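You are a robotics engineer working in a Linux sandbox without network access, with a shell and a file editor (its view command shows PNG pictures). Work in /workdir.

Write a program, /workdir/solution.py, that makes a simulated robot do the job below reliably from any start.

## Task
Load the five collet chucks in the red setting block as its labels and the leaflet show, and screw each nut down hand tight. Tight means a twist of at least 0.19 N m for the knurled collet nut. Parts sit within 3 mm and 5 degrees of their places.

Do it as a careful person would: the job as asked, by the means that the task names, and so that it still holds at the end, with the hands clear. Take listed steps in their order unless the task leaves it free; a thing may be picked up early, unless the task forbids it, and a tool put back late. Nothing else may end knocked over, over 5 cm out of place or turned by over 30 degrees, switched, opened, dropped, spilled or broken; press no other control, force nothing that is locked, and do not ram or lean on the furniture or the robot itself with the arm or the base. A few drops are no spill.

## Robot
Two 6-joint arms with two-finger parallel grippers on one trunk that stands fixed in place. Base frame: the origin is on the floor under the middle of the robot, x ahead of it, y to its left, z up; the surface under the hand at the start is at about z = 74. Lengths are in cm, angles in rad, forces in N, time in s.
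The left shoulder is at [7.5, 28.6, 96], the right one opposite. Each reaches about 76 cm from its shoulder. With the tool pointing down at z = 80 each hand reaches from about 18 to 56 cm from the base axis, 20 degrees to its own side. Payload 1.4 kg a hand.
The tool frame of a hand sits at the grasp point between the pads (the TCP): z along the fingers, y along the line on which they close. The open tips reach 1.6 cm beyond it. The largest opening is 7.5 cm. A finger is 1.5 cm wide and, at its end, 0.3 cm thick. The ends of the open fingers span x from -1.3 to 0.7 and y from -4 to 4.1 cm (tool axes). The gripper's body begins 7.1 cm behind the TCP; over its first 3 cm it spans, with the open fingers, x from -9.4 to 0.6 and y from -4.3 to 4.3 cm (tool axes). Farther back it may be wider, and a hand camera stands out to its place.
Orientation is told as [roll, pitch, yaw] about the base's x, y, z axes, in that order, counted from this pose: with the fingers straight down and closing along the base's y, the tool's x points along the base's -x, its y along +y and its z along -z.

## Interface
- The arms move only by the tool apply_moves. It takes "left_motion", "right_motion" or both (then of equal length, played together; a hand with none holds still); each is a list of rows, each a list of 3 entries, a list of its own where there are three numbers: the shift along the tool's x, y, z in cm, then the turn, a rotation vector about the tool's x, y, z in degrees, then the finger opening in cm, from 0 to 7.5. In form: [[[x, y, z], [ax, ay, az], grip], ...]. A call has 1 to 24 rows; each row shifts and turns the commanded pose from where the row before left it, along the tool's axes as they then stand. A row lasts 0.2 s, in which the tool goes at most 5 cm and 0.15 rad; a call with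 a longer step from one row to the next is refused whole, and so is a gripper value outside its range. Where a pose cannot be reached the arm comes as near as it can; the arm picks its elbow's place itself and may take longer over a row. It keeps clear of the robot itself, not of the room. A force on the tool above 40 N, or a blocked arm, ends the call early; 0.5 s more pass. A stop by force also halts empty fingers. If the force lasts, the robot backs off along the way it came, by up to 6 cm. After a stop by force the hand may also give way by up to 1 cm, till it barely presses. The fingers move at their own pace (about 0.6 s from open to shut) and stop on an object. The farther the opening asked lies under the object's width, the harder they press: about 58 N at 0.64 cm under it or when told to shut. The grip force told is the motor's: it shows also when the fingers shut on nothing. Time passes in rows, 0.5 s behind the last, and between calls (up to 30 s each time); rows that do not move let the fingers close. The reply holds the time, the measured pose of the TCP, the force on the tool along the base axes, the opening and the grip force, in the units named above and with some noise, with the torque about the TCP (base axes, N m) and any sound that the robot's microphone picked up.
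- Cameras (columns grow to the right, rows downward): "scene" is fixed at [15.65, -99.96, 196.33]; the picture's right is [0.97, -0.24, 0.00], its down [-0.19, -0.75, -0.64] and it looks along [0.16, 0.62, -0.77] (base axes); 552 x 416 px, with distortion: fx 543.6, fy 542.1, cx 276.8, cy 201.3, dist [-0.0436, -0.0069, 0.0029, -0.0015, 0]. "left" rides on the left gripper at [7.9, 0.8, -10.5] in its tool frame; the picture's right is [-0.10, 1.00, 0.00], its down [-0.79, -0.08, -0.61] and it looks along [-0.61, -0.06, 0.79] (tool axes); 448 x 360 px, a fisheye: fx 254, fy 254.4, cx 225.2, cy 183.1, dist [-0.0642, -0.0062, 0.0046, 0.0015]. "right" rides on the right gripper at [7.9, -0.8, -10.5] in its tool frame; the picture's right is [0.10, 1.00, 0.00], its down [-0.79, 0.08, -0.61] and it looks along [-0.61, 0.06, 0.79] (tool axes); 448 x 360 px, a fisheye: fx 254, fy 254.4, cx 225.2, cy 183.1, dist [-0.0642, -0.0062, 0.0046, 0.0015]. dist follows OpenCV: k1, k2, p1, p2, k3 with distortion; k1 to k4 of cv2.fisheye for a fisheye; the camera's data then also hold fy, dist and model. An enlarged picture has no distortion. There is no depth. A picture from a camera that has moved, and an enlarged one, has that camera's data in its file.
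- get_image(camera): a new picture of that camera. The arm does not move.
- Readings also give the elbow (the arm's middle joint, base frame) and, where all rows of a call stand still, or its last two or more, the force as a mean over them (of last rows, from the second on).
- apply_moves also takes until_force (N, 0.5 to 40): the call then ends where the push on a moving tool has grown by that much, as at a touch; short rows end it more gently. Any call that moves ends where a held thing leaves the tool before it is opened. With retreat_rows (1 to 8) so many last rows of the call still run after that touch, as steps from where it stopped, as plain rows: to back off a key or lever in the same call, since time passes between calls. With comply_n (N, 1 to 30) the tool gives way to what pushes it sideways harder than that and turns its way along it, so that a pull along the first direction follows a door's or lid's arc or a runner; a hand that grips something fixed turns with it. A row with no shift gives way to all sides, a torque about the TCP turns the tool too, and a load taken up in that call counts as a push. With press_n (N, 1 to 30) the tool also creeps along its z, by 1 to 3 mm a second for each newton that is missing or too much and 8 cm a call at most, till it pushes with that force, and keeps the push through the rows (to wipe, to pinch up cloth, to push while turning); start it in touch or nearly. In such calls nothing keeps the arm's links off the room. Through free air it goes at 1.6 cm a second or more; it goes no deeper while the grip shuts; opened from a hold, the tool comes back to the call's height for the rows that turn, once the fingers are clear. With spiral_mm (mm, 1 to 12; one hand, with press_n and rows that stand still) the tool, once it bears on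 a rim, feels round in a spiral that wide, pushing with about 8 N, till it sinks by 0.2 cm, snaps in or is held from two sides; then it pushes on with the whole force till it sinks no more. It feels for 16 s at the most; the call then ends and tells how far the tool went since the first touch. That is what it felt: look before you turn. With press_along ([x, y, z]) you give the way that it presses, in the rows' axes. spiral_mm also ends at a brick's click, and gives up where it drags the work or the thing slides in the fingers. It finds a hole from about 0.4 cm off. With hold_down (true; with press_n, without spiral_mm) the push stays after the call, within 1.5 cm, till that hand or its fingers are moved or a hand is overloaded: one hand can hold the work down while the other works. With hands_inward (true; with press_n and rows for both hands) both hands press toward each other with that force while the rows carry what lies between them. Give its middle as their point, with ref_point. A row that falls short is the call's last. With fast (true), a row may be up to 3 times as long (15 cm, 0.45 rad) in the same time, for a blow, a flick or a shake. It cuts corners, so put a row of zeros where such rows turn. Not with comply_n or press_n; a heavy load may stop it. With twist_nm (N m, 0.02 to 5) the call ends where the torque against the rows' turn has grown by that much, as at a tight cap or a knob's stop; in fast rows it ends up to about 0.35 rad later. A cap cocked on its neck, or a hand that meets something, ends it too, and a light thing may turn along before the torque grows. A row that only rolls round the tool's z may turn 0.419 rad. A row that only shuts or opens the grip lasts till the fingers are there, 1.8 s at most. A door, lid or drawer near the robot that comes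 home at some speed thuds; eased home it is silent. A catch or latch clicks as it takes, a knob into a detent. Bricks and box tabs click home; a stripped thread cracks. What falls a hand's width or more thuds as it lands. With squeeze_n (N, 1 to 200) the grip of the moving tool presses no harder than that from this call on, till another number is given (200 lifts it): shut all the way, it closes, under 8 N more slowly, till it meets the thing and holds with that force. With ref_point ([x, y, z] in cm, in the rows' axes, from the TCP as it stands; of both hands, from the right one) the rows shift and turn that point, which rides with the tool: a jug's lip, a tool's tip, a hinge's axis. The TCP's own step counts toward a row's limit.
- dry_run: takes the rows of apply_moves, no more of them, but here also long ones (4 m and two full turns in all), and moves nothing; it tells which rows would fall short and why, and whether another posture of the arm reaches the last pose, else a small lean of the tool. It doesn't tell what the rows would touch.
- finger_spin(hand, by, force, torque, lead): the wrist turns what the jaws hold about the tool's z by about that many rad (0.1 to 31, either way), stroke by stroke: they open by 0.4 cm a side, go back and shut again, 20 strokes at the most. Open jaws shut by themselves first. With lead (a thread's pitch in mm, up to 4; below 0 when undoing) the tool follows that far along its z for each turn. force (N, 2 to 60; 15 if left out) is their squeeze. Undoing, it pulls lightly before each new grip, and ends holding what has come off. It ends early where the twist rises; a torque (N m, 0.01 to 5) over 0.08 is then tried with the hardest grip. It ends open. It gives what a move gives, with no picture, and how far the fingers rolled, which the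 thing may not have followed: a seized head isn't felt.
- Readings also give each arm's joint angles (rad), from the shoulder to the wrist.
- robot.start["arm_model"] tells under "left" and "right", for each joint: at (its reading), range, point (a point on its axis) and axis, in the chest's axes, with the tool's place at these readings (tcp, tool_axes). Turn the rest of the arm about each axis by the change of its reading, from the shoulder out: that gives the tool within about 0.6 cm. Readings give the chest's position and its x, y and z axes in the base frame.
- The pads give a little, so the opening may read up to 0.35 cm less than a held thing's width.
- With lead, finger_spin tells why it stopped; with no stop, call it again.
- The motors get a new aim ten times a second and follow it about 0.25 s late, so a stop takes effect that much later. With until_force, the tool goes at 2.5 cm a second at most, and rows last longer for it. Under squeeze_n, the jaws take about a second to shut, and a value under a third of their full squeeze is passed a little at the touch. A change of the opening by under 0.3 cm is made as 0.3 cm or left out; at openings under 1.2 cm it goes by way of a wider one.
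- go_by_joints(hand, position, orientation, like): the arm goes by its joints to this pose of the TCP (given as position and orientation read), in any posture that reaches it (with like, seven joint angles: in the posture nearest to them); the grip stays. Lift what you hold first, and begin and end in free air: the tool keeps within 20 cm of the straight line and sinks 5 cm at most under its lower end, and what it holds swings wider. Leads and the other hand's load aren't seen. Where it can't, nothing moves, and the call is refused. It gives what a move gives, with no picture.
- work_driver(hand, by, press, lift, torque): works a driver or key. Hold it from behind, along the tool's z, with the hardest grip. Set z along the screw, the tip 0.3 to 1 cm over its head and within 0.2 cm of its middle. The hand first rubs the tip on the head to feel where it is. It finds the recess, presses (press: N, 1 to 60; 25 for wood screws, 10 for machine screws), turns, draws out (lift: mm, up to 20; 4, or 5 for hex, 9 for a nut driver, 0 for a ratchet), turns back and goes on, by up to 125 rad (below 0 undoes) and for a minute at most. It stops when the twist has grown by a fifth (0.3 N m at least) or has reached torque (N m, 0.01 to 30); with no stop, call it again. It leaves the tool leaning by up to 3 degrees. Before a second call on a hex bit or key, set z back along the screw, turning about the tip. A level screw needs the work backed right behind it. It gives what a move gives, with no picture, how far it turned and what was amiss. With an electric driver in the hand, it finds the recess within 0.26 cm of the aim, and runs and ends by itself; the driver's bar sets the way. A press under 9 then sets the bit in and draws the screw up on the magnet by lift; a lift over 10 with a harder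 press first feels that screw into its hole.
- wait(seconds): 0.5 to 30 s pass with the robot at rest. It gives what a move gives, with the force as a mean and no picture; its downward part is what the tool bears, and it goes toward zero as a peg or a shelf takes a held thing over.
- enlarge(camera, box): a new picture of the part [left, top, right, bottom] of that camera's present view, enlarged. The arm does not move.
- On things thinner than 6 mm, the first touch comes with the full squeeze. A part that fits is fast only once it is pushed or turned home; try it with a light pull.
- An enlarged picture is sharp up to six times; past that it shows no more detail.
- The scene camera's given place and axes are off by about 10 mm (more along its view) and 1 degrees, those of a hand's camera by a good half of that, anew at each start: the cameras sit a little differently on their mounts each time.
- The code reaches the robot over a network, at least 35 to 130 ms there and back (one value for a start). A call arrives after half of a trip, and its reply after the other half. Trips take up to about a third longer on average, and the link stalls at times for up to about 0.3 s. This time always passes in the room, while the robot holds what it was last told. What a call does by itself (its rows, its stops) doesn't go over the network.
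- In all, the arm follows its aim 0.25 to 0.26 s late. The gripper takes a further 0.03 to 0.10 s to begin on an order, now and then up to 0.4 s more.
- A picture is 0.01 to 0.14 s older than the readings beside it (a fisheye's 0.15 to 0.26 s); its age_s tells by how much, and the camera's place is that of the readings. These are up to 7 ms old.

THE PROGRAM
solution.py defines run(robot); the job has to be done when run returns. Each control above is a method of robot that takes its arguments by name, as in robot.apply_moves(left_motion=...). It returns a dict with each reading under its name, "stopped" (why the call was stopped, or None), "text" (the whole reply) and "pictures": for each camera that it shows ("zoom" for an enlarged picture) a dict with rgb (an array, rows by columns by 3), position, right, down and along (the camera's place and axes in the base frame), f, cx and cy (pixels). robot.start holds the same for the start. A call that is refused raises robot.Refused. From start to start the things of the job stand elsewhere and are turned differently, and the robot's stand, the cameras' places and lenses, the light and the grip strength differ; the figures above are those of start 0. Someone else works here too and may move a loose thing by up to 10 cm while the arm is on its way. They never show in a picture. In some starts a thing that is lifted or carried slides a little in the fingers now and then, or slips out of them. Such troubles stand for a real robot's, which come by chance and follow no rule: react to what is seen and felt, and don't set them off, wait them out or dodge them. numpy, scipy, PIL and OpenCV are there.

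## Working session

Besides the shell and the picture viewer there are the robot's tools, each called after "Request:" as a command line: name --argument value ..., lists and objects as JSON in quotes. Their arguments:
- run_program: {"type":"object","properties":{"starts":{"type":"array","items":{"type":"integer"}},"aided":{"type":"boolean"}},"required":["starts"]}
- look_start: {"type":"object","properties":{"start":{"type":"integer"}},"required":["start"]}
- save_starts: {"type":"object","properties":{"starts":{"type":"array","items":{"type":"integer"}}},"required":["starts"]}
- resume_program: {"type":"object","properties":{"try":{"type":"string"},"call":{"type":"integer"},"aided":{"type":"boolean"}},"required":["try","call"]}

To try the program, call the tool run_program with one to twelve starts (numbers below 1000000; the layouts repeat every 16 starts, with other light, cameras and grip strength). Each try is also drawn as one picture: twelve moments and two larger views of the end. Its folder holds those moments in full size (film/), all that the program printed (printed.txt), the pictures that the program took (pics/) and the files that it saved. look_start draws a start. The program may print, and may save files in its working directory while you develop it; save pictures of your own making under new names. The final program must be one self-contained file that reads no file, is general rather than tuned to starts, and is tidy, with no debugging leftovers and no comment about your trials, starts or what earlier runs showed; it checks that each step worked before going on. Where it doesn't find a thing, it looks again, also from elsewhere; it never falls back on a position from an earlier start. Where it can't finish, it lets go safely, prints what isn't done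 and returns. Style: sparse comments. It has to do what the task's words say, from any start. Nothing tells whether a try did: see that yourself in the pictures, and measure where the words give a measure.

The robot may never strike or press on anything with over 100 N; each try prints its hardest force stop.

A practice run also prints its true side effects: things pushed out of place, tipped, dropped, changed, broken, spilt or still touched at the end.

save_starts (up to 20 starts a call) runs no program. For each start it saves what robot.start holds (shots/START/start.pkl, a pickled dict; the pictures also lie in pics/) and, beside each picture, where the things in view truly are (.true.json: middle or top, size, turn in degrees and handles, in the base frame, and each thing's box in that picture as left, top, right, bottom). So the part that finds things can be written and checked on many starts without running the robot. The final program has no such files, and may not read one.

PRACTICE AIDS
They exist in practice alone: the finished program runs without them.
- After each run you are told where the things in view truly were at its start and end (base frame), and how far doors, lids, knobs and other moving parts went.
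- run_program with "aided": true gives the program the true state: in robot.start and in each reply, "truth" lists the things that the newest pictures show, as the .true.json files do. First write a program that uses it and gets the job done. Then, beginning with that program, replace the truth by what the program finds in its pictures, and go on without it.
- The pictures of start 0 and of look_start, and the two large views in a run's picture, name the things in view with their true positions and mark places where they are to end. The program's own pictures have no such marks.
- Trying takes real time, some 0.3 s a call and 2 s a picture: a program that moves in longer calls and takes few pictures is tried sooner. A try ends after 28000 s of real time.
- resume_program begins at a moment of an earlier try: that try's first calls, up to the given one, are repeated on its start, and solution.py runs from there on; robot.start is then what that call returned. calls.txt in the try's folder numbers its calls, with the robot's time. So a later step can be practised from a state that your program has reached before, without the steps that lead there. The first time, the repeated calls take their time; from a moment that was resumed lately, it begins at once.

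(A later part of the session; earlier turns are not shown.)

```bash
cd /workdir/dev; cat src/35_fit.py; cat harness.py x_run.py util.py
```

```text
# ---------------------------------------------------------------- fitting shapes to pictures

def leeway(shift, tilt=0.0, spin=0.0, axes=np.eye(3)):
    """Columns of likely shifts and turns: one standard deviation along and about each of these axes."""
    turns = np.r_[np.broadcast_to(tilt, 2), spin]
    return np.kron(np.eye(2), axes) * np.r_[np.broadcast_to(shift, 3), turns]


def moved(pose, step, centre):
    return shifted(swung(pose, turn(step[3:]), centre), step[:3])


def toned(view, step):
    shrink = max(step, 1.0)
    image = np.float32(255 * (np.arange(256) / 255) ** 0.6)[view.rgb]
    return cv2.GaussianBlur(image, (0, 0), 0.45 * shrink + 0.25)


class Probes:
    """A thing's edge points in one picture, and how they move with its pose."""

    def __init__(self, thing, view, centre, blockers, count):
        self.view, self.scale = view, view.f / max((centre - view.eye) @ view.pose[:3, 2], 5)
        extent = min(4 * thing.shape.hull[3:].sum(), 900 / self.scale)
        points, ways = thing.edges(view.eye, max(2.5 * extent / count, 2.5 / self.scale))
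        keep = view.inside(view.project(points), 4) & ((points - view.eye) @ view.pose[:3, 2] > 3)
        keep[keep] = ~hidden(points[keep], view.eye, [b for b in blockers + view.fingers if b is not thing])
        self.points, self.uv = points[keep], view.project(points[keep])
        self.along = unit(view.project(self.points + 0.01 * ways[keep]) - self.uv)
        self.normal = self.along[:, ::-1] * [-1, 1]
        rate = np.stack([view.project(self.points + 0.01 * a) - self.uv for a in np.eye(3)], -1) / 0.01
        self.rate = np.concatenate([rate, -rate @ skew(self.points - centre)], -1)

    def strength(self, steps, blur):
        """Mean contrast across the edges, for each of many changes of the pose."""
        image = toned(self.view, blur * self.scale)
        gx, gy = (cv2.Sobel(image, -1, *d) * max(blur * self.scale, 1.5) / 4 for d in ((1, 0), (0, 1)))
        ones = np.ones(3, np.float32)
        tensor = np.dstack([(gx * gx) @ ones, (gx * gy) @ ones, (gy * gy) @ ones])
        xx, xy, yy = np.moveaxis(sample(tensor, self.uv + np.moveaxis(self.rate @ steps.T, -1, 0)), -1, 0)
        nx, ny = np.float32(self.normal.T)
        square = np.maximum(nx * nx * xx + 2 * nx * ny * xy + ny * ny * yy, 0)
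        contrast = np.maximum(np.sqrt(square) - 1.5 * np.sqrt(abs(xx + yy - square)), 0)
        return (contrast / (contrast + 14)).sum(1)

    def peaks(self, reach):
        """Offsets (pixels) and weights of the edges found across each point."""
        step = max(reach * self.scale / 12, 0.7)
        half = max(int(reach * self.scale / step), 3) + 2
        grid = (np.arange(-half, half + 1)[:, None, None] * self.normal[:, None, None]
                + np.array([-1.4, 0, 1.4])[:, None] * self.along[:, None, None])
        colour = sample(toned(self.view, step), self.uv[:, None, None] + step * grid).mean(2)
        slope = norm(colour[:, 2:] - colour[:, :-2])
        before, here, after = slope[:, :-2], slope[:, 1:-1], slope[:, 2:]
        offsets = np.arange(2 - half, half - 1) + np.clip(0.5 * (after - before) / (2 * here - before - after + 1e-6), -1, 1)
        sharp = np.maximum(here - 0.6 * ndimage.uniform_filter1d(slope, 9)[:, 1:-1] - 0.6, 0)
        weights = ((here > before) & (here >= after)) * sharp / (sharp + 5)
        best = np.argsort(-weights, axis=1)[:, :4]
        return step * np.take_along_axis(offsets, best, 1), np.take_along_axis(weights, best, 1), step


def fit(thing, views, free, reach=0.5, slack=0.0, blockers=(), centre=None, count=220):
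    """Moves a thing, as far as free allows, until its edges meet those in the pictures.

    With slack, each camera may shift by about that much too. Gives the share of the edges that were met.
    """
    blockers, free = list(blockers), free[:, norm(free.T) > 0]
    local = carry(inverse(thing.pose), [thing.middle if centre is None else centre])[0]
    k = free.shape[1]
    state, met = np.zeros(k + 2 * len(views)), 0.0

    def shift(step):
        state[:] += step
        thing.pose = moved(thing.pose, free @ step[:k], thing.point(*local))
        for view, by in zip(views, step[k:].reshape(-1, 2)):
            view.pose = shifted(view.pose, -slack * view.pose[:3, :2] @ by)

    def probes():
        return [Probes(thing, view, thing.point(*local), blockers, count) for view in views]

    if reach > 0.35 and k:
        seen = [p for p in probes() if len(p.uv)]
        tries = np.random.default_rng(0).normal(size=(700, k))
        best = np.zeros(k)
        for wide, blur in ((1.0, reach / 5), (0.3, reach / 9)):
            options = best + wide * np.vstack([np.zeros(k), tries[:int(700 * wide)]])
            score = sum(p.strength(options @ free.T, blur) for p in seen) / (sum(len(p.uv) for p in seen) + 1)
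            best = options[np.argmax(score - 0.004 * (options ** 2).sum(1))]
        shift(np.r_[best, np.zeros(2 * len(views))])
    for near in [r for r in (0.45, 0.22) if r < 1.5 * reach] + [0.1]:
        rows, found, weights, fine = [], [], [], []
        for i, p in enumerate(probes()):
            if len(p.uv):
                offsets, strong, step = p.peaks(near)
                row = np.zeros((len(p.uv), len(state)))
                row[:, :k] = np.einsum("ni,nij->nj", p.normal, p.rate) @ free / p.scale
                row[:, k + 2 * i:k + 2 * i + 2] = p.normal * slack
                rows.append(row), found.append(offsets / p.scale), weights.append(strong)
                fine.append(np.full((len(row), 1), max(0.8 * step / p.scale, 0.018)))
        if not rows:
            return 0.0
        rows, found, weights, fine = map(np.vstack, (rows, found, weights, fine))
        step = np.zeros(len(state))
        for wide in near * np.geomspace(0.5, 0.08, 9):
            sigma = np.maximum(wide, fine)
            likely = weights * np.exp(-0.5 * ((found - (rows @ step)[:, None]) / sigma) ** 2)
            share = likely / (likely.sum(1, keepdims=True) + 0.12) / (3 * sigma ** 2)
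            step = np.linalg.solve((rows * share.sum(1)[:, None]).T @ rows + np.eye(len(state)),
                                   rows.T @ (share * found).sum(1) - state)
        met = np.minimum(likely.max(1) / 0.35, 1).sum() / max(len(rows), 25)
        shift(step)
    return float(met)


import pickle, time, os, traceback
np.set_printoptions(precision=2, suppress=True, linewidth=220)


class Spy:
    def __init__(self, robot, log):
        self._r, self._log, self.start, self.Refused, self.n = robot, log, robot.start, robot.Refused, 0

    def __getattr__(self, name):
        def call(**kw):
            r = getattr(self._r, name)(**kw)
            self.n += 1
            if name != 'enlarge':
                with open('moves.pkl', 'ab') as f: pickle.dump((self.n, name, kw, {k: v for k, v in r.items() if k not in ('pictures', 'truth')}), f)
            if r.get("stopped"):
                print("  call", self.n, name, {k: v for k, v in kw.items() if "motion" not in k and k not in ("press_along", "ref_point")}, "->", r.get("stopped"), file=self._log, flush=True)
            if "sound" in r["text"]:
                print("  SOUND", self.n, r["text"][r["text"].index("sound"):][:120].replace("\n", " "), file=self._log, flush=True)
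            return r
        return call


def fmt(x):
    if isinstance(x, (float, np.floating)): return "%.2f" % x
    if isinstance(x, Thing): return "%s%s@%s" % (x.kind, x.size or "", x.middle.round(1))
    if isinstance(x, Arm): return x.name
    if isinstance(x, (list, tuple)): return "(" + " ".join(map(fmt, x)) + ")"
    return str(x)


SHAPES = dict(block=BLOCK, rack=RACK, stand=STAND, strip=STRIP, leaflet=LEAFLET, chuck=CHUCK, nut=NUT, **{"collet%d" % z: COLLETS[z] for z in SIZES}, **{"cutter%d" % z: CUTTERS[z] for z in SIZES})
SHAPES.update(fl=FINGERS[1], fr=FINGERS[-1], hand=HAND, **{"link%d" % i: s for i, s in enumerate(LINKS)})


def flat(o, memo):
    """Plain containers only, so that any later version of the code can load it."""
    if id(o) in memo: return memo[id(o)]
    if o is TRUNK or o is CLUTTER: return None
    if isinstance(o, Shape):
        return {"__shape": [k for k, v in SHAPES.items() if v is o][0]}
    if type(o).__name__ in ("Arm", "View", "Thing", "Seat", "Move", "Station"):
        memo[id(o)] = d = {"__cls": type(o).__name__}
        d["v"] = {k: flat(v, memo) for k, v in vars(o).items()}
        return d
    if isinstance(o, dict): return {"__dict": [(flat(k, memo), flat(v, memo)) for k, v in o.items()]}
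    if isinstance(o, (list, tuple, set)): return type(o)(flat(v, memo) for v in o) if not isinstance(o, set) else {"__set": [flat(v, memo) for v in o]}
    return o


def unflat(o, memo):
    if isinstance(o, dict):
        if id(o) in memo: return memo[id(o)]
        if "__shape" in o: return SHAPES[o["__shape"]]
        if "__set" in o: return {unflat(v, memo) for v in o["__set"]}
        if "__dict" in o: return {unflat(k, memo): unflat(v, memo) for k, v in o["__dict"]}
        memo[id(o)] = x = object.__new__(globals()[o["__cls"]])
        vars(x).update({k: unflat(v, memo) for k, v in o["v"].items()})
        return x
    if isinstance(o, (list, tuple)): return type(o)(unflat(v, memo) for v in o)
    return o


def overlay(v, things, blockers=(), sc=1):
    im = (255 * (v.rgb / 255.) ** 0.7).astype(np.uint8)
    if sc != 1: im = cv2.resize(im, None, fx=sc, fy=sc, interpolation=cv2.INTER_CUBIC)
    for t, col in zip(things, itertools.cycle([(255, 0, 255), (0, 255, 0), (0, 200, 255)])):
        if not len(t.shape.rims) + len(t.shape.lines): continue
        for u in Probes(t, v, t.middle, list(blockers), 130).uv:
            cv2.circle(im, tuple(np.int32((u * sc + (sc - 1) / 2) * 16)), 12, col, -1, cv2.LINE_AA, 4)
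    return im


def spied(cls):
    class Dev(cls):
        SKIP = ("robot", "log", "reply", "t0", "evidence", "shot", "c0", "mishaps")

        def __init__(self, robot, resume=None):
            self.log, self.t0, self.shot, self.c0 = open("log.txt", "a"), time.time(), 0, time.process_time()
            if resume is None:
                super().__init__(Spy(robot, self.log))
            else:
                self.robot, self.reply, self.mishaps = Spy(robot, self.log), robot.start, (Trouble, robot.Refused, ValueError, cv2.error)
                n, state = pickle.load(open(resume, "rb"))
                vars(self).update(unflat(state, {}))
                self.robot.n = n
                self.take(robot.wait(seconds=0.5)); self.robot.n += 1

        def note(self, tag, views=(), things=(), *what):
            name = ""
            if len(views):
                self.shot += 1
                name = "n%03d_%s" % (self.shot, tag)
                ims = [overlay(v, things, getattr(self, "things", [])) for v in views]
                cv2.imwrite(name + ".jpg", np.hstack(ims)[..., ::-1], [cv2.IMWRITE_JPEG_QUALITY, 88])
                pickle.dump(flat((list(views), list(things), list(self.things)), {}), open(name + ".pkl", "wb"))
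            print("[%d t%.0f r%.0f c%.0f]" % (self.robot.n, self.reply["clock"], time.time() - self.t0, time.process_time() - self.c0), name or tag, *map(fmt, what), file=self.log, flush=True)

        def save(self, tag=""):
            pickle.dump((self.robot.n, flat({k: v for k, v in vars(self).items() if k not in self.SKIP}, {})), open("state%04d.pkl" % self.robot.n, "wb"))
            self.note("SAVED " + tag)

        def feel(self, arm):
            return np.array(self.reply.get(arm.name + "_mean force", self.reply[arm.name + "_ft_force"])), np.array(self.reply[arm.name + "_torque"])
    return Dev
class Leave(BaseException):
    pass


def run(robot):
    job = spied(Job)(robot, RESUME(robot) if "RESUME" in globals() else None)
    save = job.save
    def check(tag=""):
        save(tag)
        if os.path.exists("/workdir/dev/STOP") or os.path.exists("STOP") or job.reply["clock"] > LIMIT: raise Leave
    job.save = check
    job.SKIP = job.SKIP + ("save", "SKIP")
    try:
        job.work()
    except Leave:
        print("left")
    except Exception:
        traceback.print_exc(file=job.log); job.log.flush(); print(traceback.format_exc()[-400:])
    import resource
    job.note("END", [], [], resource.getrusage(0).ru_maxrss // 1024, "MB")


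LIMIT = 3300
import pickle,json,glob,os
os.environ['OMP_NUM_THREADS']='1';os.environ['OPENBLAS_NUM_THREADS']='1'
from sol import *
import warnings;warnings.filterwarnings('ignore')
np.set_printoptions(precision=2,suppress=True,linewidth=200)
def load(run):
    s=int(run.split('start')[1]);st=pickle.load(open(f'/workdir/shots/{s%16}/start.pkl','rb'))
    arms={h:Arm(h,st) for h in('left','right')};V=[]
    for e in pickle.load(open(run+'/log.pkl','rb')):
        a=arms[e['h']];a.play=e['play'];a.width=e['width'];v=View(e['pic'],a);v.fingers=finger_things(v.tool,v.width);v.tag=e['tag'];v.all=e['joints'];V.append(v)
    return list(arms.values()),V
def truth(s):
    th={}
    for f in glob.glob(f'/workdir/shots/{s%16}/pics/*.true.json'):
        for t in json.load(open(f))['things']: th[(t['name'],tuple(t['centre']))]=t
    return list(th.values())
def moves(run):
    out=[]
    with open(f"/workdir/runs/{run}/moves.pkl","rb") as f:
        while True:
            try: out.append(pickle.load(f))
            except EOFError: return out
def mont(ims,cols,out='/tmp/a.png',scale=1):
    H=max(i.shape[0] for i in ims);W=max(i.shape[1] for i in ims);rows=-(-len(ims)//cols);m=np.zeros((rows*H,cols*W,3),np.uint8)
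    for k,i in enumerate(ims):
        if i.ndim==2:i=np.dstack([i]*3)
        m[k//cols*H:k//cols*H+i.shape[0],k%cols*W:k%cols*W+i.shape[1]]=i
    if scale!=1:m=cv2.resize(m,None,fx=scale,fy=scale,interpolation=cv2.INTER_AREA if scale<1 else cv2.INTER_CUBIC)
    cv2.imwrite(out,m[:,:,::-1])
class FV(View):
    def __init__(s,e,arm=None):
        s.rgb=e['rgb'];s.f=e['f'];s.centre=e['centre'];s.pose=e['pose'].copy();s.size=np.array(s.rgb.shape[1::-1]);s.tag=e.get('tag');s.e=e;s.arm=arm
        s.fingers=[];s.joints=e.get('joints');s.play=e.get('play');s.width=e.get('width',7.5)
def geo(s):
    log,cal=pickle.load(open(f'/workdir/runs/006_start{s}/geo.pkl','rb'));st=pickle.load(open(f'/workdir/shots/{s%16}/start.pkl','rb'))
    arms={h:Arm(h,st) for h in('left','right')}
    f=f'/tmp/geo{s}.pkl'
    if os.path.exists(f): return pickle.load(open(f,'rb'))
    V=[FV(e,arms[e['h']]) for e in log];level0(s,V[:24],list(arms.values()))
    for v in V[24:]: v.pose=v.arm.camera(v.joints,v.play)
    pickle.dump(V,open(f,'wb'));return V
def level0(s,S,arms):
    import copy
    for v in S: v.pose=v.arm.camera(v.joints,v.play)
    calibrate(S,arms);(pt,sh,rays),tips=calibrate.dbg;pt=list(pt);sh=list(sh);rays=list(rays);H=[]
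    for t in truth(s):
        if 'collet' in t['name'].split()[-1] and t['tilt']==0 or 'nut' in t['name']:
            c0=np.r_[t['centre'][:2],t['foot_top_z'][0]];th=Thing('x',NUT if 'nut' in t['name'] else COLLETS[8],frame(pos=c0))
            vs=sorted([v for v in S if v.inside(v.project(c0),20) and v.project(c0)[1]<300],key=lambda v:norm(v.eye-c0))[:8]
            fit(th,vs,leeway(.8),1.5);i=max(pt)+1;H.append((i,c0[2]+th.shape.hull[2]))
            for v in vs:
                w=copy.copy(v)
                if fit(th,[w],leeway(0),.25,slack=.2)>.5: pt.append(i);sh.append(S.index(v));rays.append(w.own_rays(w.project(th.middle)))
    adjust(S,arms,(np.array(pt),np.array(sh),np.array(rays)),tips,np.repeat([.004,.002,.0012],4),H)
def mosaic(S,o,ex,ey,xr,yr,res,k=5):
    xs=np.arange(xr[0],xr[1],1/res);ys=np.arange(yr[1],yr[0],-1/res);P=o+xs[None,:,None]*ex+ys[:,None,None]*ey;ims=[];W=[];n=np.cross(ex,ey)
    for v in S:
        uv=v.project(P).astype(np.float32);d=v.eye-P
        W.append(v.inside(uv)*(uv[...,1]<(300 if v.f<260 else 500))*np.maximum(d@n,0)*v.f/norm(d)**2*(-d@v.pose[:3,2]>3));ims.append(cv2.remap(v.rgb,uv,None,cv2.INTER_CUBIC))
    W=np.array(W);ims=np.array(ims);o=np.argsort(-W,0)[:k];sel=np.take_along_axis(ims,o[...,None],0).astype(np.float32);sel[np.take_along_axis(W,o,0)<=0]=np.nan
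    return np.nan_to_num(np.nanmedian(sel,0)).astype(np.uint8)
def rectify(v,o,ex,ey,xr,yr,res=80,grid=0.5,gain=1,k=5):
    xs=np.arange(xr[0],xr[1],1/res);ys=np.arange(yr[1],yr[0],-1/res)
    P=o+xs[None,:,None]*ex+ys[:,None,None]*ey
    im=mosaic(v,o,ex,ey,xr,yr,res,k) if isinstance(v,list) else cv2.remap(v.rgb,v.project(P).astype(np.float32),None,cv2.INTER_CUBIC)
    if gain!=1: im=(255*(im/255.)**(1/gain)).astype(np.uint8)
    ov=im.copy()
    for x in np.arange(np.ceil(xr[0]/grid)*grid,xr[1],grid):
        c=int(round((x-xr[0])*res));cv2.line(ov,(c,0),(c,len(ys)),(0,255,0) if abs(x-round(x))<1e-6 else (0,160,255),1)
    for y in np.arange(np.ceil(yr[0]/grid)*grid,yr[1],grid):
        c=int(round((yr[1]-y)*res));cv2.line(ov,(0,c),(len(xs),c),(0,255,0) if abs(y-round(y))<1e-6 else (0,160,255),1)
    im=cv2.addWeighted(im,.72,ov,.28,0)
    st=max(1,int(np.ceil(30/res)))
    for x in range(int(np.ceil(xr[0])),int(xr[1])+1,st): cv2.putText(im,str(x),(int((x-xr[0])*res)+2,12),0,.45,(255,0,255),1)
    for y in range(int(np.ceil(yr[0])),int(yr[1])+1,st): cv2.putText(im,str(y),(2,int((yr[1]-y)*res)-2),0,.45,(255,0,255),1)
    return im

def draw(v,things,blockers=(),sc=2,gain=1.5,crop=None):
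    im=cv2.resize((255*(v.rgb/255.)**(1/gain)).astype(np.uint8),None,fx=sc,fy=sc,interpolation=cv2.INTER_CUBIC)
    for t in things:
        p=Probes(t,v,t.middle,list(blockers),300)
        for u in p.uv: cv2.circle(im,tuple(np.int32((u*sc+(sc-1)/2)*16)),14,(0,255,0) if t.kind!='collet' else (255,0,255),-1,cv2.LINE_AA,4)
    if crop:
        u=np.int32(v.project(things[0].middle)*sc);im=cv2.getRectSubPix(im,(crop,crop),tuple(map(float,u)))
    return im
def onz(v,uv,z):
    r=v.rays(uv);return v.eye+r*((z-v.eye[2])/r[...,2])[...,None]
def along(ax,pos,x=Z):
    y=unit(np.cross(ax,x));return frame(np.stack([np.cross(y,ax),y,ax],1),pos)
def state(run,k=0):
    f=sorted(glob.glob(f'/workdir/runs/{run}/state*.pkl'))
    f=f[k] if k<30 else [x for x in f if int(x[-8:-4])<=k][-1]
    return unflat(pickle.load(open(f,'rb'))[1],{})
def pic_views(run,lo,hi,arms):
    V=[];M=None
    for f in sorted(glob.glob(f'/workdir/runs/{run}/pics/*_zoom.json')):
        n=int(os.path.basename(f).split('_')[0])
        if lo<=n<=hi:
            p=json.load(open(f));p['rgb']=cv2.imread(f[:-4]+'png')[...,::-1]
            M=M or moves(run);last=[m for m in M if m[0]<n][-1][3]
            a=min(arms,key=lambda a:norm((a.pose_in(last)@a.given_mount)[:3,3]-p['position']));a.play=np.zeros(6);a.width=7.5;v=View(p,a);v.fingers=finger_things(v.tool,7.5);V.append(v)
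    return V
```

```bash
cd /workdir/dev; cat src/40_find.py
```

```text
# ---------------------------------------------------------------- finding things

WOOD, DARK, STEEL, WHITE, RED, YELLOW, GREEN, BLUE, PURPLE, UNSEEN, ANY = range(11)
TINTS = {6: [RED], 8: [YELLOW], 9: [GREEN], 10: [BLUE], 12: [WHITE, STEEL]}
RINGS = {6: (0.98, -0.22), 8: (0.25, -1.11), 9: (-0.68, -0.43), 10: (-0.26, 0.51), 12: (0.04, -0.06)}
COATS = {6: [YELLOW], 8: [STEEL, WHITE, WOOD], 9: [DARK, STEEL], 10: [DARK], 12: [PURPLE]}
PAINT = {"block": (RED, DARK, DARK), "leaflet": (WHITE,), "rack": (BLUE,), "stand": (BLUE,), "strip": (BLUE,)}
CELL, SURE = 0.3, 0.45


def covered(view):
    """The pixels that the robot's hands and arms take up."""
    mask = np.zeros(view.rgb.shape[:2], np.uint8)
    for thing in view.fingers:
        for box in thing.shape.boxes:
            corners = carry(thing.pose, box[:3] + box[3:] * CUBE)
            if ((corners - view.eye) @ view.pose[:3, 2]).min() > 1:
                cv2.fillConvexPoly(mask, cv2.convexHull(np.int32(np.clip(view.project(corners), -4000, 4000))), 1)
    return mask > 0


def colour_classes(view):
    """The class of each pixel, judged against the colour of the bench in the same picture."""
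    spots = np.mgrid[24:71:1.5, -57:57:1.5, BENCH:BENCH + 1].reshape(3, -1).T
    uv = view.project(spots)
    seen = sample(view.rgb, uv[view.inside(uv) & (uv[:, 1] < 300) & ((spots - view.eye) @ view.pose[:3, 2] > 3)]).astype(float)
    seen = seen[(seen[:, 0] > 1.06 * seen[:, 2]) & (seen[:, 0] < 1.3 * seen[:, 1]) & (seen[:, 1] > 70)]
    if len(seen) < 10:
        return np.full(view.rgb.shape[:2], UNSEEN, np.uint8)
    wood = np.median(seen[seen[:, 1] >= np.percentile(seen[:, 1], 35)], axis=0)
    r, light, b = np.moveaxis(np.log((cv2.GaussianBlur(view.rgb, (0, 0), 0.5) + np.float32(12)) / np.float32(wood + 12)), -1, 0)
    r, b = r - light, b - light
    rules = [(r > 0.36, RED), ((r < -0.28) & (b < 0.1), GREEN), (b < -0.28, YELLOW), (b - r > 0.5, BLUE),
             ((b > 0.26) & (r > 0.05), PURPLE), (light + 1.6 * np.clip(0.13 - b, 0, 0.2) < -0.72, DARK),
             ((b > 0.065) & (light > -0.2), WHITE), (b > 0.065, STEEL)]
    out = np.select(*zip(*rules), WOOD).astype(np.uint8)
    out[covered(view)] = UNSEEN
    return out


def depth_picture(view, fixtures, bench):
    """For every other pixel, the depth of the nearest fixture and the colour that it would show (any, off the bench)."""
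    u, v = np.meshgrid(*(np.arange(0.5, n, 2, dtype=np.float32) for n in view.size))
    rays = np.dstack([(u - view.centre[0]) / view.f, (v - view.centre[1]) / view.f, np.ones_like(u)]).astype(np.float32)
    depth, tint = np.full(u.shape, 1e3, np.float32), np.full(u.shape, UNSEEN, np.uint8)
    if bench is not None:
        ways = rays @ view.pose[:3, :3].T
        tint[beyond(bench, view.eye + ways * (BENCH - view.eye[2]) / np.minimum(ways[..., 2:], -1e-3)) > 0] = ANY
    for thing in fixtures:
        local = inverse(thing.pose) @ view.pose
        pace = 1 / (rays @ np.float32(local[:3, :3].T) + np.float32(1e-7)).transpose(2, 0, 1)
        for box, colour in zip(thing.shape.boxes, PAINT[thing.kind]):
            middle = np.float32(box[:3] - local[:3, 3])[:, None, None] * pace
            half = np.float32(box[3:] + 0.1)[:, None, None] * abs(pace)
            near, far = (middle - half).max(0), (middle + half).min(0)
            hit = (near < far) & (near > 0) & (near < depth)
            depth[hit], tint[hit] = near[hit], colour
    return depth, tint


class Evidence:
    """Votes of several pictures on the colour at any point, and maps of them over a patch of the bench."""

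    def __init__(self, views, things=(), bench=None, middle=(46, 0), half=(38, 72)):
        self.views, self.pictures, self.known, self.layers = list(views), [], [], {}
        self.fixtures = [thing for thing in things if thing.kind in PAINT]
        ranges = (np.arange(m - h, m + h, CELL) for m, h in zip(middle, np.broadcast_to(half, 2)))
        self.grid = np.stack(np.meshgrid(*ranges, indexing="ij"), -1)
        self.ground, self.paint = np.full(self.grid.shape[:2], BENCH), np.full(self.grid.shape[:2], WOOD)
        self.usable = np.ones(self.ground.shape, bool) if bench is None else beyond(bench, self.grid) < 1.0
        for thing in self.fixtures:
            local = carry(inverse(thing.pose), self.at(BENCH))
            if thing.kind == "leaflet":
                self.usable &= (local[..., 0] < -1.5) | (abs(local[..., 1]) > 24.5)
                continue
            for box, colour in list(zip(thing.shape.boxes, PAINT[thing.kind]))[::-1]:
                inside = (abs(local[..., :2]) < box[3:5]).all(-1)
                self.ground[inside], self.paint[inside] = BENCH + box[2] + box[5], colour
        for view in views:
            classes = colour_classes(view)
            depth, tint = (a.repeat(2, 0).repeat(2, 1) for a in depth_picture(view, self.fixtures, bench))
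            classes[(classes == tint) | (tint == ANY) & np.isin(classes, (DARK, STEEL, WHITE, YELLOW))] += UNSEEN
            self.pictures.append((classes, depth.astype(np.float16)))
        self.explain([thing for thing in things if thing.kind not in PAINT])

    @property
    def things(self):
        return self.fixtures + self.known

    def at(self, height):
        return np.dstack([self.grid, np.broadcast_to(height, self.grid.shape[:2])])

    def spot(self, cell, height=0.0):
        return np.r_[self.grid[cell], self.ground[cell] + height]

    def explain(self, parts):
        """Takes the pixels of known parts out of the vote."""
        ring = about(Z, np.arange(10) * np.pi / 5)[..., 0]
        for part in parts:
            rings = carry(part.pose, np.array([ring * (r + 0.08) + z * Z for z, r in part.shape.outline]))
            for view, (classes, _) in zip(self.views, self.pictures):
                if (part.middle - view.eye) @ view.pose[:3, 2] > 7:
                    uv = np.int32(np.rint(view.project(rings)))
                    for pair in np.concatenate([uv[:-1], uv[1:]], 1):
                        cv2.fillConvexPoly(classes, cv2.convexHull(pair), UNSEEN)
        self.known += parts
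        self.layers = {} if parts else self.layers

    def layer(self, height):
        if height not in self.layers:
            self.layers[height] = np.float16(self.votes(self.at(self.ground + height))[0] * self.usable[..., None])
        return np.float32(self.layers[height])

    def solid(self, height):
        """The share of the pictures that see something other than the ground through each cell at this height."""
        votes = self.layer(height)
        others = (np.arange(UNSEEN) != WOOD) & (np.arange(UNSEEN) != self.paint[..., None])
        return (votes * others).sum(-1) * (self.ground < BENCH + 1)

    def votes(self, points, normals=None):
        flat = np.float32(points).reshape(-1, 3)
        tally = np.zeros((len(flat), 2 * UNSEEN + 1), np.float32)
        for view, (classes, depth) in zip(self.views, self.pictures):
            x, y, z = ((flat - np.float32(view.eye)) @ np.float32(view.pose[:3, :3])).T
            scale = np.float32(view.f) / np.maximum(z, 1)
            u, v = x * scale + np.float32(view.centre[0] + 0.5), y * scale + np.float32(view.centre[1] + 0.5)
            which = np.nonzero((z > 8) & (u > 0) & (v > 0) & (u < view.size[0]) & (v < view.size[1]))[0]
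            if normals is not None:
                which = which[(unit(view.eye - flat[which]) * normals[which]).sum(1) > 0.25]
            pixel = v[which].astype(int), u[which].astype(int)
            tally[which, classes[pixel]] += (z[which] < depth[pixel] + 0.5) * np.minimum(scale[which] / 8, 2) ** 2
        doubtful = tally[:, UNSEEN + 1:2 * UNSEEN]
        tally = tally[:, :UNSEEN] + 0.15 * np.pad(doubtful, ((0, 0), (1, 0)))
        weight = tally.sum(1, keepdims=True)
        return (tally / (weight + 0.15)).reshape(*np.shape(points)[:-1], UNSEEN), weight.reshape(np.shape(points)[:-1])

    def shares(self, thing, bands, rim=()):
        """How much of some bands (z, r) round a thing, and of some rings on its top, shows each colour."""
        out = about(Z, np.arange(12) * np.pi / 6)[..., 0]
        points = carry(thing.pose, np.vstack([out * r + z * Z for z, r in [*bands, *rim]]))
        votes, weight = self.votes(points, np.vstack([out] * len(bands) + [Z] * 12 * len(rim)) @ thing.pose[:3, :3].T)
        return weight @ votes / (weight.sum() + 0.5)


def bench_outline(evidence):
    """The lines (a, b, c) that bound the bench's top."""
    wood = ndimage.binary_opening(evidence.layer(0.0)[..., WOOD] > 0.6, iterations=6)
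    labels = ndimage.label(wood)[0]
    inner = labels[(abs(evidence.grid - (45, 0)) < (15, 40)).all(-1) & wood]
    return ConvexHull(cv2.boxPoints(cv2.minAreaRect(np.float32(evidence.grid[np.isin(labels, inner)])))).equations


def beyond(outline, points):
    return functools.reduce(np.maximum, (np.asarray(points)[..., :2] @ line[:2] + line[2] for line in outline))


def peaks(score, count, apart, least):
    score, out = np.array(score, np.float32), []
    while len(out) < count and score.max() > least:
        at = np.unravel_index(score.argmax(), score.shape)
        out.append(at)
        cv2.circle(score, (int(at[1]), int(at[0])), int(apart / CELL), -9, -1)
    return out


def matches(maps, patterns, reach, yaws=(0,)):
    """The best match of some patterns on some maps at each cell, and its yaw. A pattern is a function of x and y."""
    offsets = np.arange(-int(reach / CELL), int(reach / CELL) + 1) * CELL
    dx, dy = np.meshgrid(offsets, offsets, indexing="ij")
    best, best_yaw = np.full(maps[0].shape, -9, np.float32), np.zeros(maps[0].shape)
    for yaw in yaws:
        x, y = dx * np.cos(yaw) + dy * np.sin(yaw), dy * np.cos(yaw) - dx * np.sin(yaw)
        score = 0
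        for picture, pattern in zip(maps, patterns):
            inner, outer = pattern(x, y)
            outer = outer & ~inner
            score = score + cv2.filter2D(np.float32(picture), -1, np.float32(inner / inner.sum() - 0.7 * outer / max(outer.sum(), 1)))
        best_yaw[score > best] = yaw
        best = np.maximum(best, score)
    return best / len(maps), best_yaw


def best_views(thing, views, blockers, count=5):
    spots = np.vstack([thing.middle, (thing.corners + 2 * thing.middle) / 3])
    rated = []
    for view in views:
        seen = view.inside(view.project(spots)) & ((spots - view.eye) @ view.pose[:3, 2] > 5)
        if seen.any():
            seen &= ~hidden(spots, view.eye, [b for b in blockers if b is not thing] + view.fingers)
            rated.append((seen.mean() ** 2 * min(view.f / norm(thing.middle - view.eye), 25), view))
    rated.sort(key=lambda r: -r[0])
    return [view for rate, view in rated[:count] if rate > max(1, 0.35 * rated[0][0])]


def find_fixture(kind, evidence, others):
    shape = FIXTURES[kind]
    box = shape.boxes[0]
    votes = evidence.votes(evidence.at(BENCH + box[2] + box[5]))[0][..., PAINT[kind][0]]
    for other in others:
        body = other.shape.boxes[0]
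        votes[box_distance(carry(inverse(other.pose), evidence.at(BENCH + body[2])), body) < 0.2] = 0

    def pattern(x, y):
        holes = sum(np.hypot(x - a, y - b) < r for _, r, a, b in shape.rims) > 0
        return (abs(x) < box[3]) & (abs(y) < box[4]) & ~np.array(holes), (abs(x) < box[3] + 1.2) & (abs(y) < box[4] + 1.2)

    score, yaw = matches([votes], [pattern], np.hypot(box[3], box[4]) + 1.5, np.radians(np.arange(-90, 90, 3)))
    options = []
    for at, flip in itertools.product(peaks(score, 2, 3, 0.15), (0, np.pi) if shape is RACK else (0,)):
        thing = Thing(kind, shape, frame(about(Z, yaw[at] + flip), np.r_[evidence.grid[at], BENCH]))
        thing.rating = fit(thing, best_views(thing, evidence.views, others, 8), leeway(0.35, 0, 0.02), 0.8, blockers=others)
        options.append((thing.rating + score[at], thing))
    return max(options, key=lambda o: o[0])[1] if options else None


def find_leaflet(cloud, block):
    points = cloud[(abs(cloud[:, 0] - block.foot[0] - 26) < 20) & (abs(cloud[:, 2] - BENCH - 15) < 12)]
    best = (11, None)
    for yaw in np.arange(-0.7, 0.7, 0.02):
        rot = about(Z, yaw) @ about(Y, np.radians(30))
        depth = points @ rot[:, 0]
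        near = abs(depth[:, None] - depth) < 0.6
        if len(points) and near.sum(1).max() > best[0]:
            best = (near.sum(1).max(), rot, points[near[near.sum(1).argmax()]])
    if best[1] is None:
        return None
    local = best[2] @ best[1]
    local = local[abs(local[:, 1] - np.median(local[:, 1])) < 30]
    middle = best[1] @ [local[:, 0].mean(), (local[:, 1].min() + local[:, 1].max()) / 2, 0]
    return Thing("leaflet", LEAFLET, frame(best[1], middle + best[1][:, 2] * (BENCH - middle[2]) / best[1][2, 2]))


def find_fixtures(evidence, cloud):
    found = []
    for kind in FIXTURES:
        found += filter(None, [find_fixture(kind, evidence, found)])
    if not found or found[0].kind != "block":
        raise Trouble("the setting block is not in sight")
    return found + list(filter(None, [find_leaflet(cloud, found[0])]))


def read_labels(evidence, block):
    """The size that the colour of each pocket's label asks for."""
    band = np.array([(-3.2, y, z) for y in np.linspace(-2.4, 2.4, 13) for z in (6.0, 6.3, 6.6)])
    votes = [evidence.votes(carry(block.pose, band + y * Y))[0].mean(0) for _, y in POCKETS]
    return max(itertools.permutations(SIZES), key=lambda sizes: sum(v[TINTS[size]].sum() for v, size in zip(votes, sizes)))


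def lying(shape, middle, yaw, rise=0.0):
    rot = about(Z, yaw) @ about(Y, np.pi / 2 - rise)
    return frame(rot, middle - shape.length / 2 * rot[:, 2])


def chuck_rests(spot, yaw):
    """A chuck lies on its flange alone, or tipped onto its stud."""
    return [lying(CHUCK, np.r_[spot[:2], BENCH + height], yaw, rise) for height, rise in ((2.15, 0), (1.9, 0.227))]


def standing(shape, foot):
    """The poses of a part on its foot and on its head."""
    return [frame(pos=foot), frame(about(X, np.pi), foot + shape.length * Z)]


def disc(inner, outer):
    return lambda x, y: (np.hypot(x, y) < inner, np.hypot(x, y) < outer)


def outline_of(shape, border):
    def pattern(x, y):
        away = shape.distance(np.stack([y, 0 * y, x + shape.length / 2], -1)).clip(0) * (abs(y) > 0.8 * shape.radius * (shape is not CHUCK))
        away = np.maximum(away, abs(x) - shape.length / 2)
        return away <= 0.1, away < border
    return pattern


def chuck_dark(x, y):
    x = x + 6.25
    return ((abs(x - 8.1) < 1) & (abs(y) < 2.1) | (abs(x - 9.7) < 0.6) & (abs(y) < 1.2) | (abs(x - 1.1) < 1.1) & (abs(y) < 0.45),
            (abs(x - 7) < 6.3) & (abs(y) < 2.9))


def guesses(kind, shape, evidence, count):
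    """Groups of poses in which a part of this kind may lie or stand; of each group one may be right."""
    fixtures, spot = {thing.kind: thing for thing in evidence.fixtures}, evidence.spot
    yaws, flips = np.radians(np.arange(0, 180, 6)), (0, np.pi)
    if kind == "chuck":
        maps = [evidence.layer(2.0)[..., DARK] * (evidence.ground < BENCH + 1), evidence.solid(2.0)]
        score, yaw = matches(maps, [chuck_dark, outline_of(CHUCK, 1.2)], 8, np.r_[yaws, yaws + np.pi])
        for at in peaks(score, count + 4, 2, 0.2):
            yield chuck_rests(spot(at), yaw[at])
        for x, y in RACK_HOLES if "rack" in fixtures else ():
            yield [frame(pos=np.r_[fixtures["rack"].point(x, y, 0)[:2], BENCH + 0.72])]
        return
    if kind == "nut":
        score = matches([evidence.layer(h)[..., DARK] for h in (1.0, 2.0)], [disc(1.6, 2.8)] * 2, 3)[0]
        for at in peaks(score * (evidence.ground < BENCH + 1), count + 3, 2.2, 0.25):
            yield standing(NUT, spot(at))
    if kind == "collet":
        for at in peaks(matches([evidence.solid(3.4)], [disc(0.8, 2)], 2)[0], count + 3, 1.5, 0.15):
            yield [frame(pos=spot(at))]
        for x, y in PEGS if "strip" in fixtures else ():
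            yield [frame(pos=fixtures["strip"].point(x, y, 0.8))]
    score, yaw = matches([evidence.solid(round(shape.radius, 1))], [outline_of(shape, 1.0)], shape.length / 2 + 2, yaws)
    for at in peaks(score, count + 1, 1.5, 0.22):
        yield [lying(shape, spot(at, shape.radius), yaw[at] + flip) for flip in flips] + standing(shape, spot(at))[1:] * (kind == "collet")


def likeness(thing, evidence):
    """How well the colours agree with a part in this pose."""
    if thing.kind == "chuck":
        return min(evidence.shares(thing, [(7.5, 2.3), (8.85, 2.3), (9.7, 1.33)])[DARK],
                   1 - evidence.shares(thing, [(3.5, 1.07), (5.5, 1.37), (10.8, 1.33), (11.8, 1.38)])[[BLUE, RED]].sum())
    if thing.kind == "nut":
        return evidence.shares(thing, [(0.5, 1.75), (1.5, 1.75), (2.1, 1.6)])[DARK]
    if thing.kind == "collet":
        ring = evidence.shares(thing, [(2.9, 0.975)], [(3.66, 0.72), (3.66, 0.68)])
        body = evidence.shares(thing, [(0.65, 0.975), (1.0, 0.975)])
        others = [tints[0] for size, tints in TINTS.items() if size not in (thing.size, 12)]
        return min(1.3 * ring[TINTS[thing.size]].sum() - 2 * ring[others].sum(), 1 - body[others].sum() + body[BLUE] * thing.upright)
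    return evidence.shares(thing, [(thing.shape.length - d, thing.shape.radius * 0.5) for d in (0.8, 1.5, 2.2)])[COATS[thing.size]].sum()


def ring_agrees(collet, view, blockers):
    """Whether a close picture shows the right colour at a collet's head, and none at its foot."""
    out = about(Z, np.arange(24) * np.pi / 12)[..., 0]
    ends = [(collet.size, [(2.65, 0.975), (3.05, 0.975), (3.66, 0.72)])] + [(12, [(0.65, 0.975), (1.0, 0.975), (0, 0.72)])] * (not collet.upright)
    for size, bands in ends:
        points = carry(collet.pose, np.vstack([out * r + z * Z for z, r in bands]))
        normals = np.vstack([out, out, 0 * out + np.sign(bands[2][0] - 1) * Z]) @ collet.pose[:3, :3].T
        uv = view.project(points)
        seen = view.inside(uv) & ((unit(view.eye - points) * normals).sum(1) > 0.3) & ~hidden(points, view.eye, blockers + view.fingers)
        if seen.sum() > 8:
            r, g, b = np.log(sample(view.rgb, uv[seen]) + 12.0).T
            if min(RINGS, key=lambda other: norm(np.median([r - g, b - g], axis=1) - RINGS[other])) != size:
                return False
    return True


def freedom(thing, shift, rise=0.05):
    """Leeway of a part at rest."""
    if abs(thing.axis[2]) > 0.8:
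        return leeway((shift, shift, rise), 0.012)
    return leeway((shift, shift, rise), (0, 0.012), shift * 1.2 / thing.shape.length, about(Z, heading(thing.axis)))


def clash(a, b):
    line = carry(a.pose, np.outer(np.linspace(0.1, 0.9, 7) * a.shape.length, Z))
    return b.distance(line).min() < 0.4 or norm(a.middle - b.middle) < 1.5


def rate(options, evidence, shift=0.25):
    """Fits the likeliest of these parts to the pictures; each gets a rating."""
    options = [(likeness(t, evidence), t) for t in options if not any(clash(t, k) for k in evidence.known)]
    options = [t for like, t in sorted(options, key=lambda o: -o[0])[:3] if like > max(0.2, 0.6 * max(o[0] for o in options))]
    views = options and best_views(options[0], evidence.views, evidence.things)
    for thing in options if views else ():
        thing.rating = fit(thing, views, freedom(thing, shift), 2 * shift, blockers=evidence.things, count=120)
        thing.rating *= min(likeness(thing, evidence), 0.7) / 0.7
    return options


def find_in_stand(evidence, stand, sizes):
    """Which of these cutters stands in which hole."""
    table = {}
    for size, (x, y) in itertools.product(sizes, STAND_HOLES):
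        cutter = new_part("cutter", size, frame(pos=stand.point(x, y, 0.4)))
        above = evidence.shares(cutter, [(cutter.shape.length + d, 0.1) for d in (0.7, 1.2)])[[DARK, YELLOW, PURPLE]].sum()
        rate([cutter], evidence, 0.1)
        cutter.rating *= 1 - above
        table[size, (x, y)] = cutter
    holes = max(itertools.permutations(STAND_HOLES, len(sizes)), key=lambda h: sum(table[key].rating for key in zip(sizes, h)))
    return [table[key] for key in zip(sizes, holes)]


def find_parts(evidence, missing):
    """Looks for these (kind, size) of parts; gives those that it is sure of, and the doubtful ones."""
    missing, sure, doubtful = list(missing), [], []

    def choose(rated, least=SURE):
        chosen = []
        for thing in sorted(rated, key=lambda t: -t.rating):
            if thing.rating > 0.2 and (thing.kind, thing.size) in missing and not any(clash(thing, t) for t in chosen):
                (chosen if thing.rating > least else doubtful).append(thing)
                if thing.rating > least:
                    missing.remove((thing.kind, thing.size))
        evidence.explain(chosen)
        sure.extend(chosen)

    for stand in (t for t in evidence.fixtures if t.kind == "stand"):
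        choose(find_in_stand(evidence, stand, [size for kind, size in missing if kind == "cutter"]), 0.3)
    for kind in ("chuck", "nut", "collet", "cutter"):
        wanted = [size for other, size in missing if other == kind]
        rounds = [[size] for size in wanted] if kind == "cutter" else [set(wanted) - {12}, set(wanted) & {12}]
        for sizes in filter(None, rounds):
            groups = guesses(kind, new_part(kind, min(sizes), None).shape, evidence, len(wanted))
            choose([t for poses in groups for t in rate([new_part(kind, size, pose) for pose in poses for size in sizes], evidence)])
    return sure, [t for t in doubtful if not any(clash(t, other) for other in sure)]


def leftovers(evidence):
    """Places where something unexplained shows, then places that no picture shows well; the largest first."""
    low = ndimage.binary_erosion(evidence.usable & (evidence.ground < BENCH + 1), iterations=3)
    for part in evidence.known:
        low &= part.distance(evidence.at(part.middle[2])) > 1.0
    blind = np.clip(1 - evidence.votes(evidence.at(BENCH + 1.5))[1] / 1.5, 0, 1)
    odd = np.maximum(evidence.solid(1.0) - 0.3, evidence.solid(3.4)) * (1 - blind)
    return [evidence.spot(at, 1.5) for picture, least in ((odd, 0.15), (blind, 0.25))
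            for at in peaks(cv2.blur(np.float32(picture * low), (7, 7)), 5, 7, least)]


def level(views, arms, tracks, tips, things):
    """Calibrates again, now with the known heights of things that rest on the bench."""
    rows, heights = [], []
    for thing in things:
        number = tracks[0].max() + 1 + len(heights)
        trials = [(views.index(view), copy.copy(view)) for view in best_views(thing, views, things, 7)]
        seen = [(number, i, trial.own_rays(trial.project(thing.middle))) for i, trial in trials
                if fit(thing, [trial], leeway(0), 0.35, 0.2, things, count=120) > 0.4]
        if len(seen) > 2:
            rows += seen
            heights.append((number, thing.middle[2] + BENCH - thing.foot[2]))
    if rows:
        adjust(views, arms, [np.concatenate([a, b]) for a, b in zip(tracks, zip(*rows))], tips, np.repeat([0.004, 0.002, 0.0012], 3), heights)
    for thing in things:
        thing.pose[2, 3] = BENCH
        thing.rating = fit(thing, best_views(thing, views, things, 8), leeway((0.3, 0.3, 0), 0, 0.01), 0.6, blockers=things)
```

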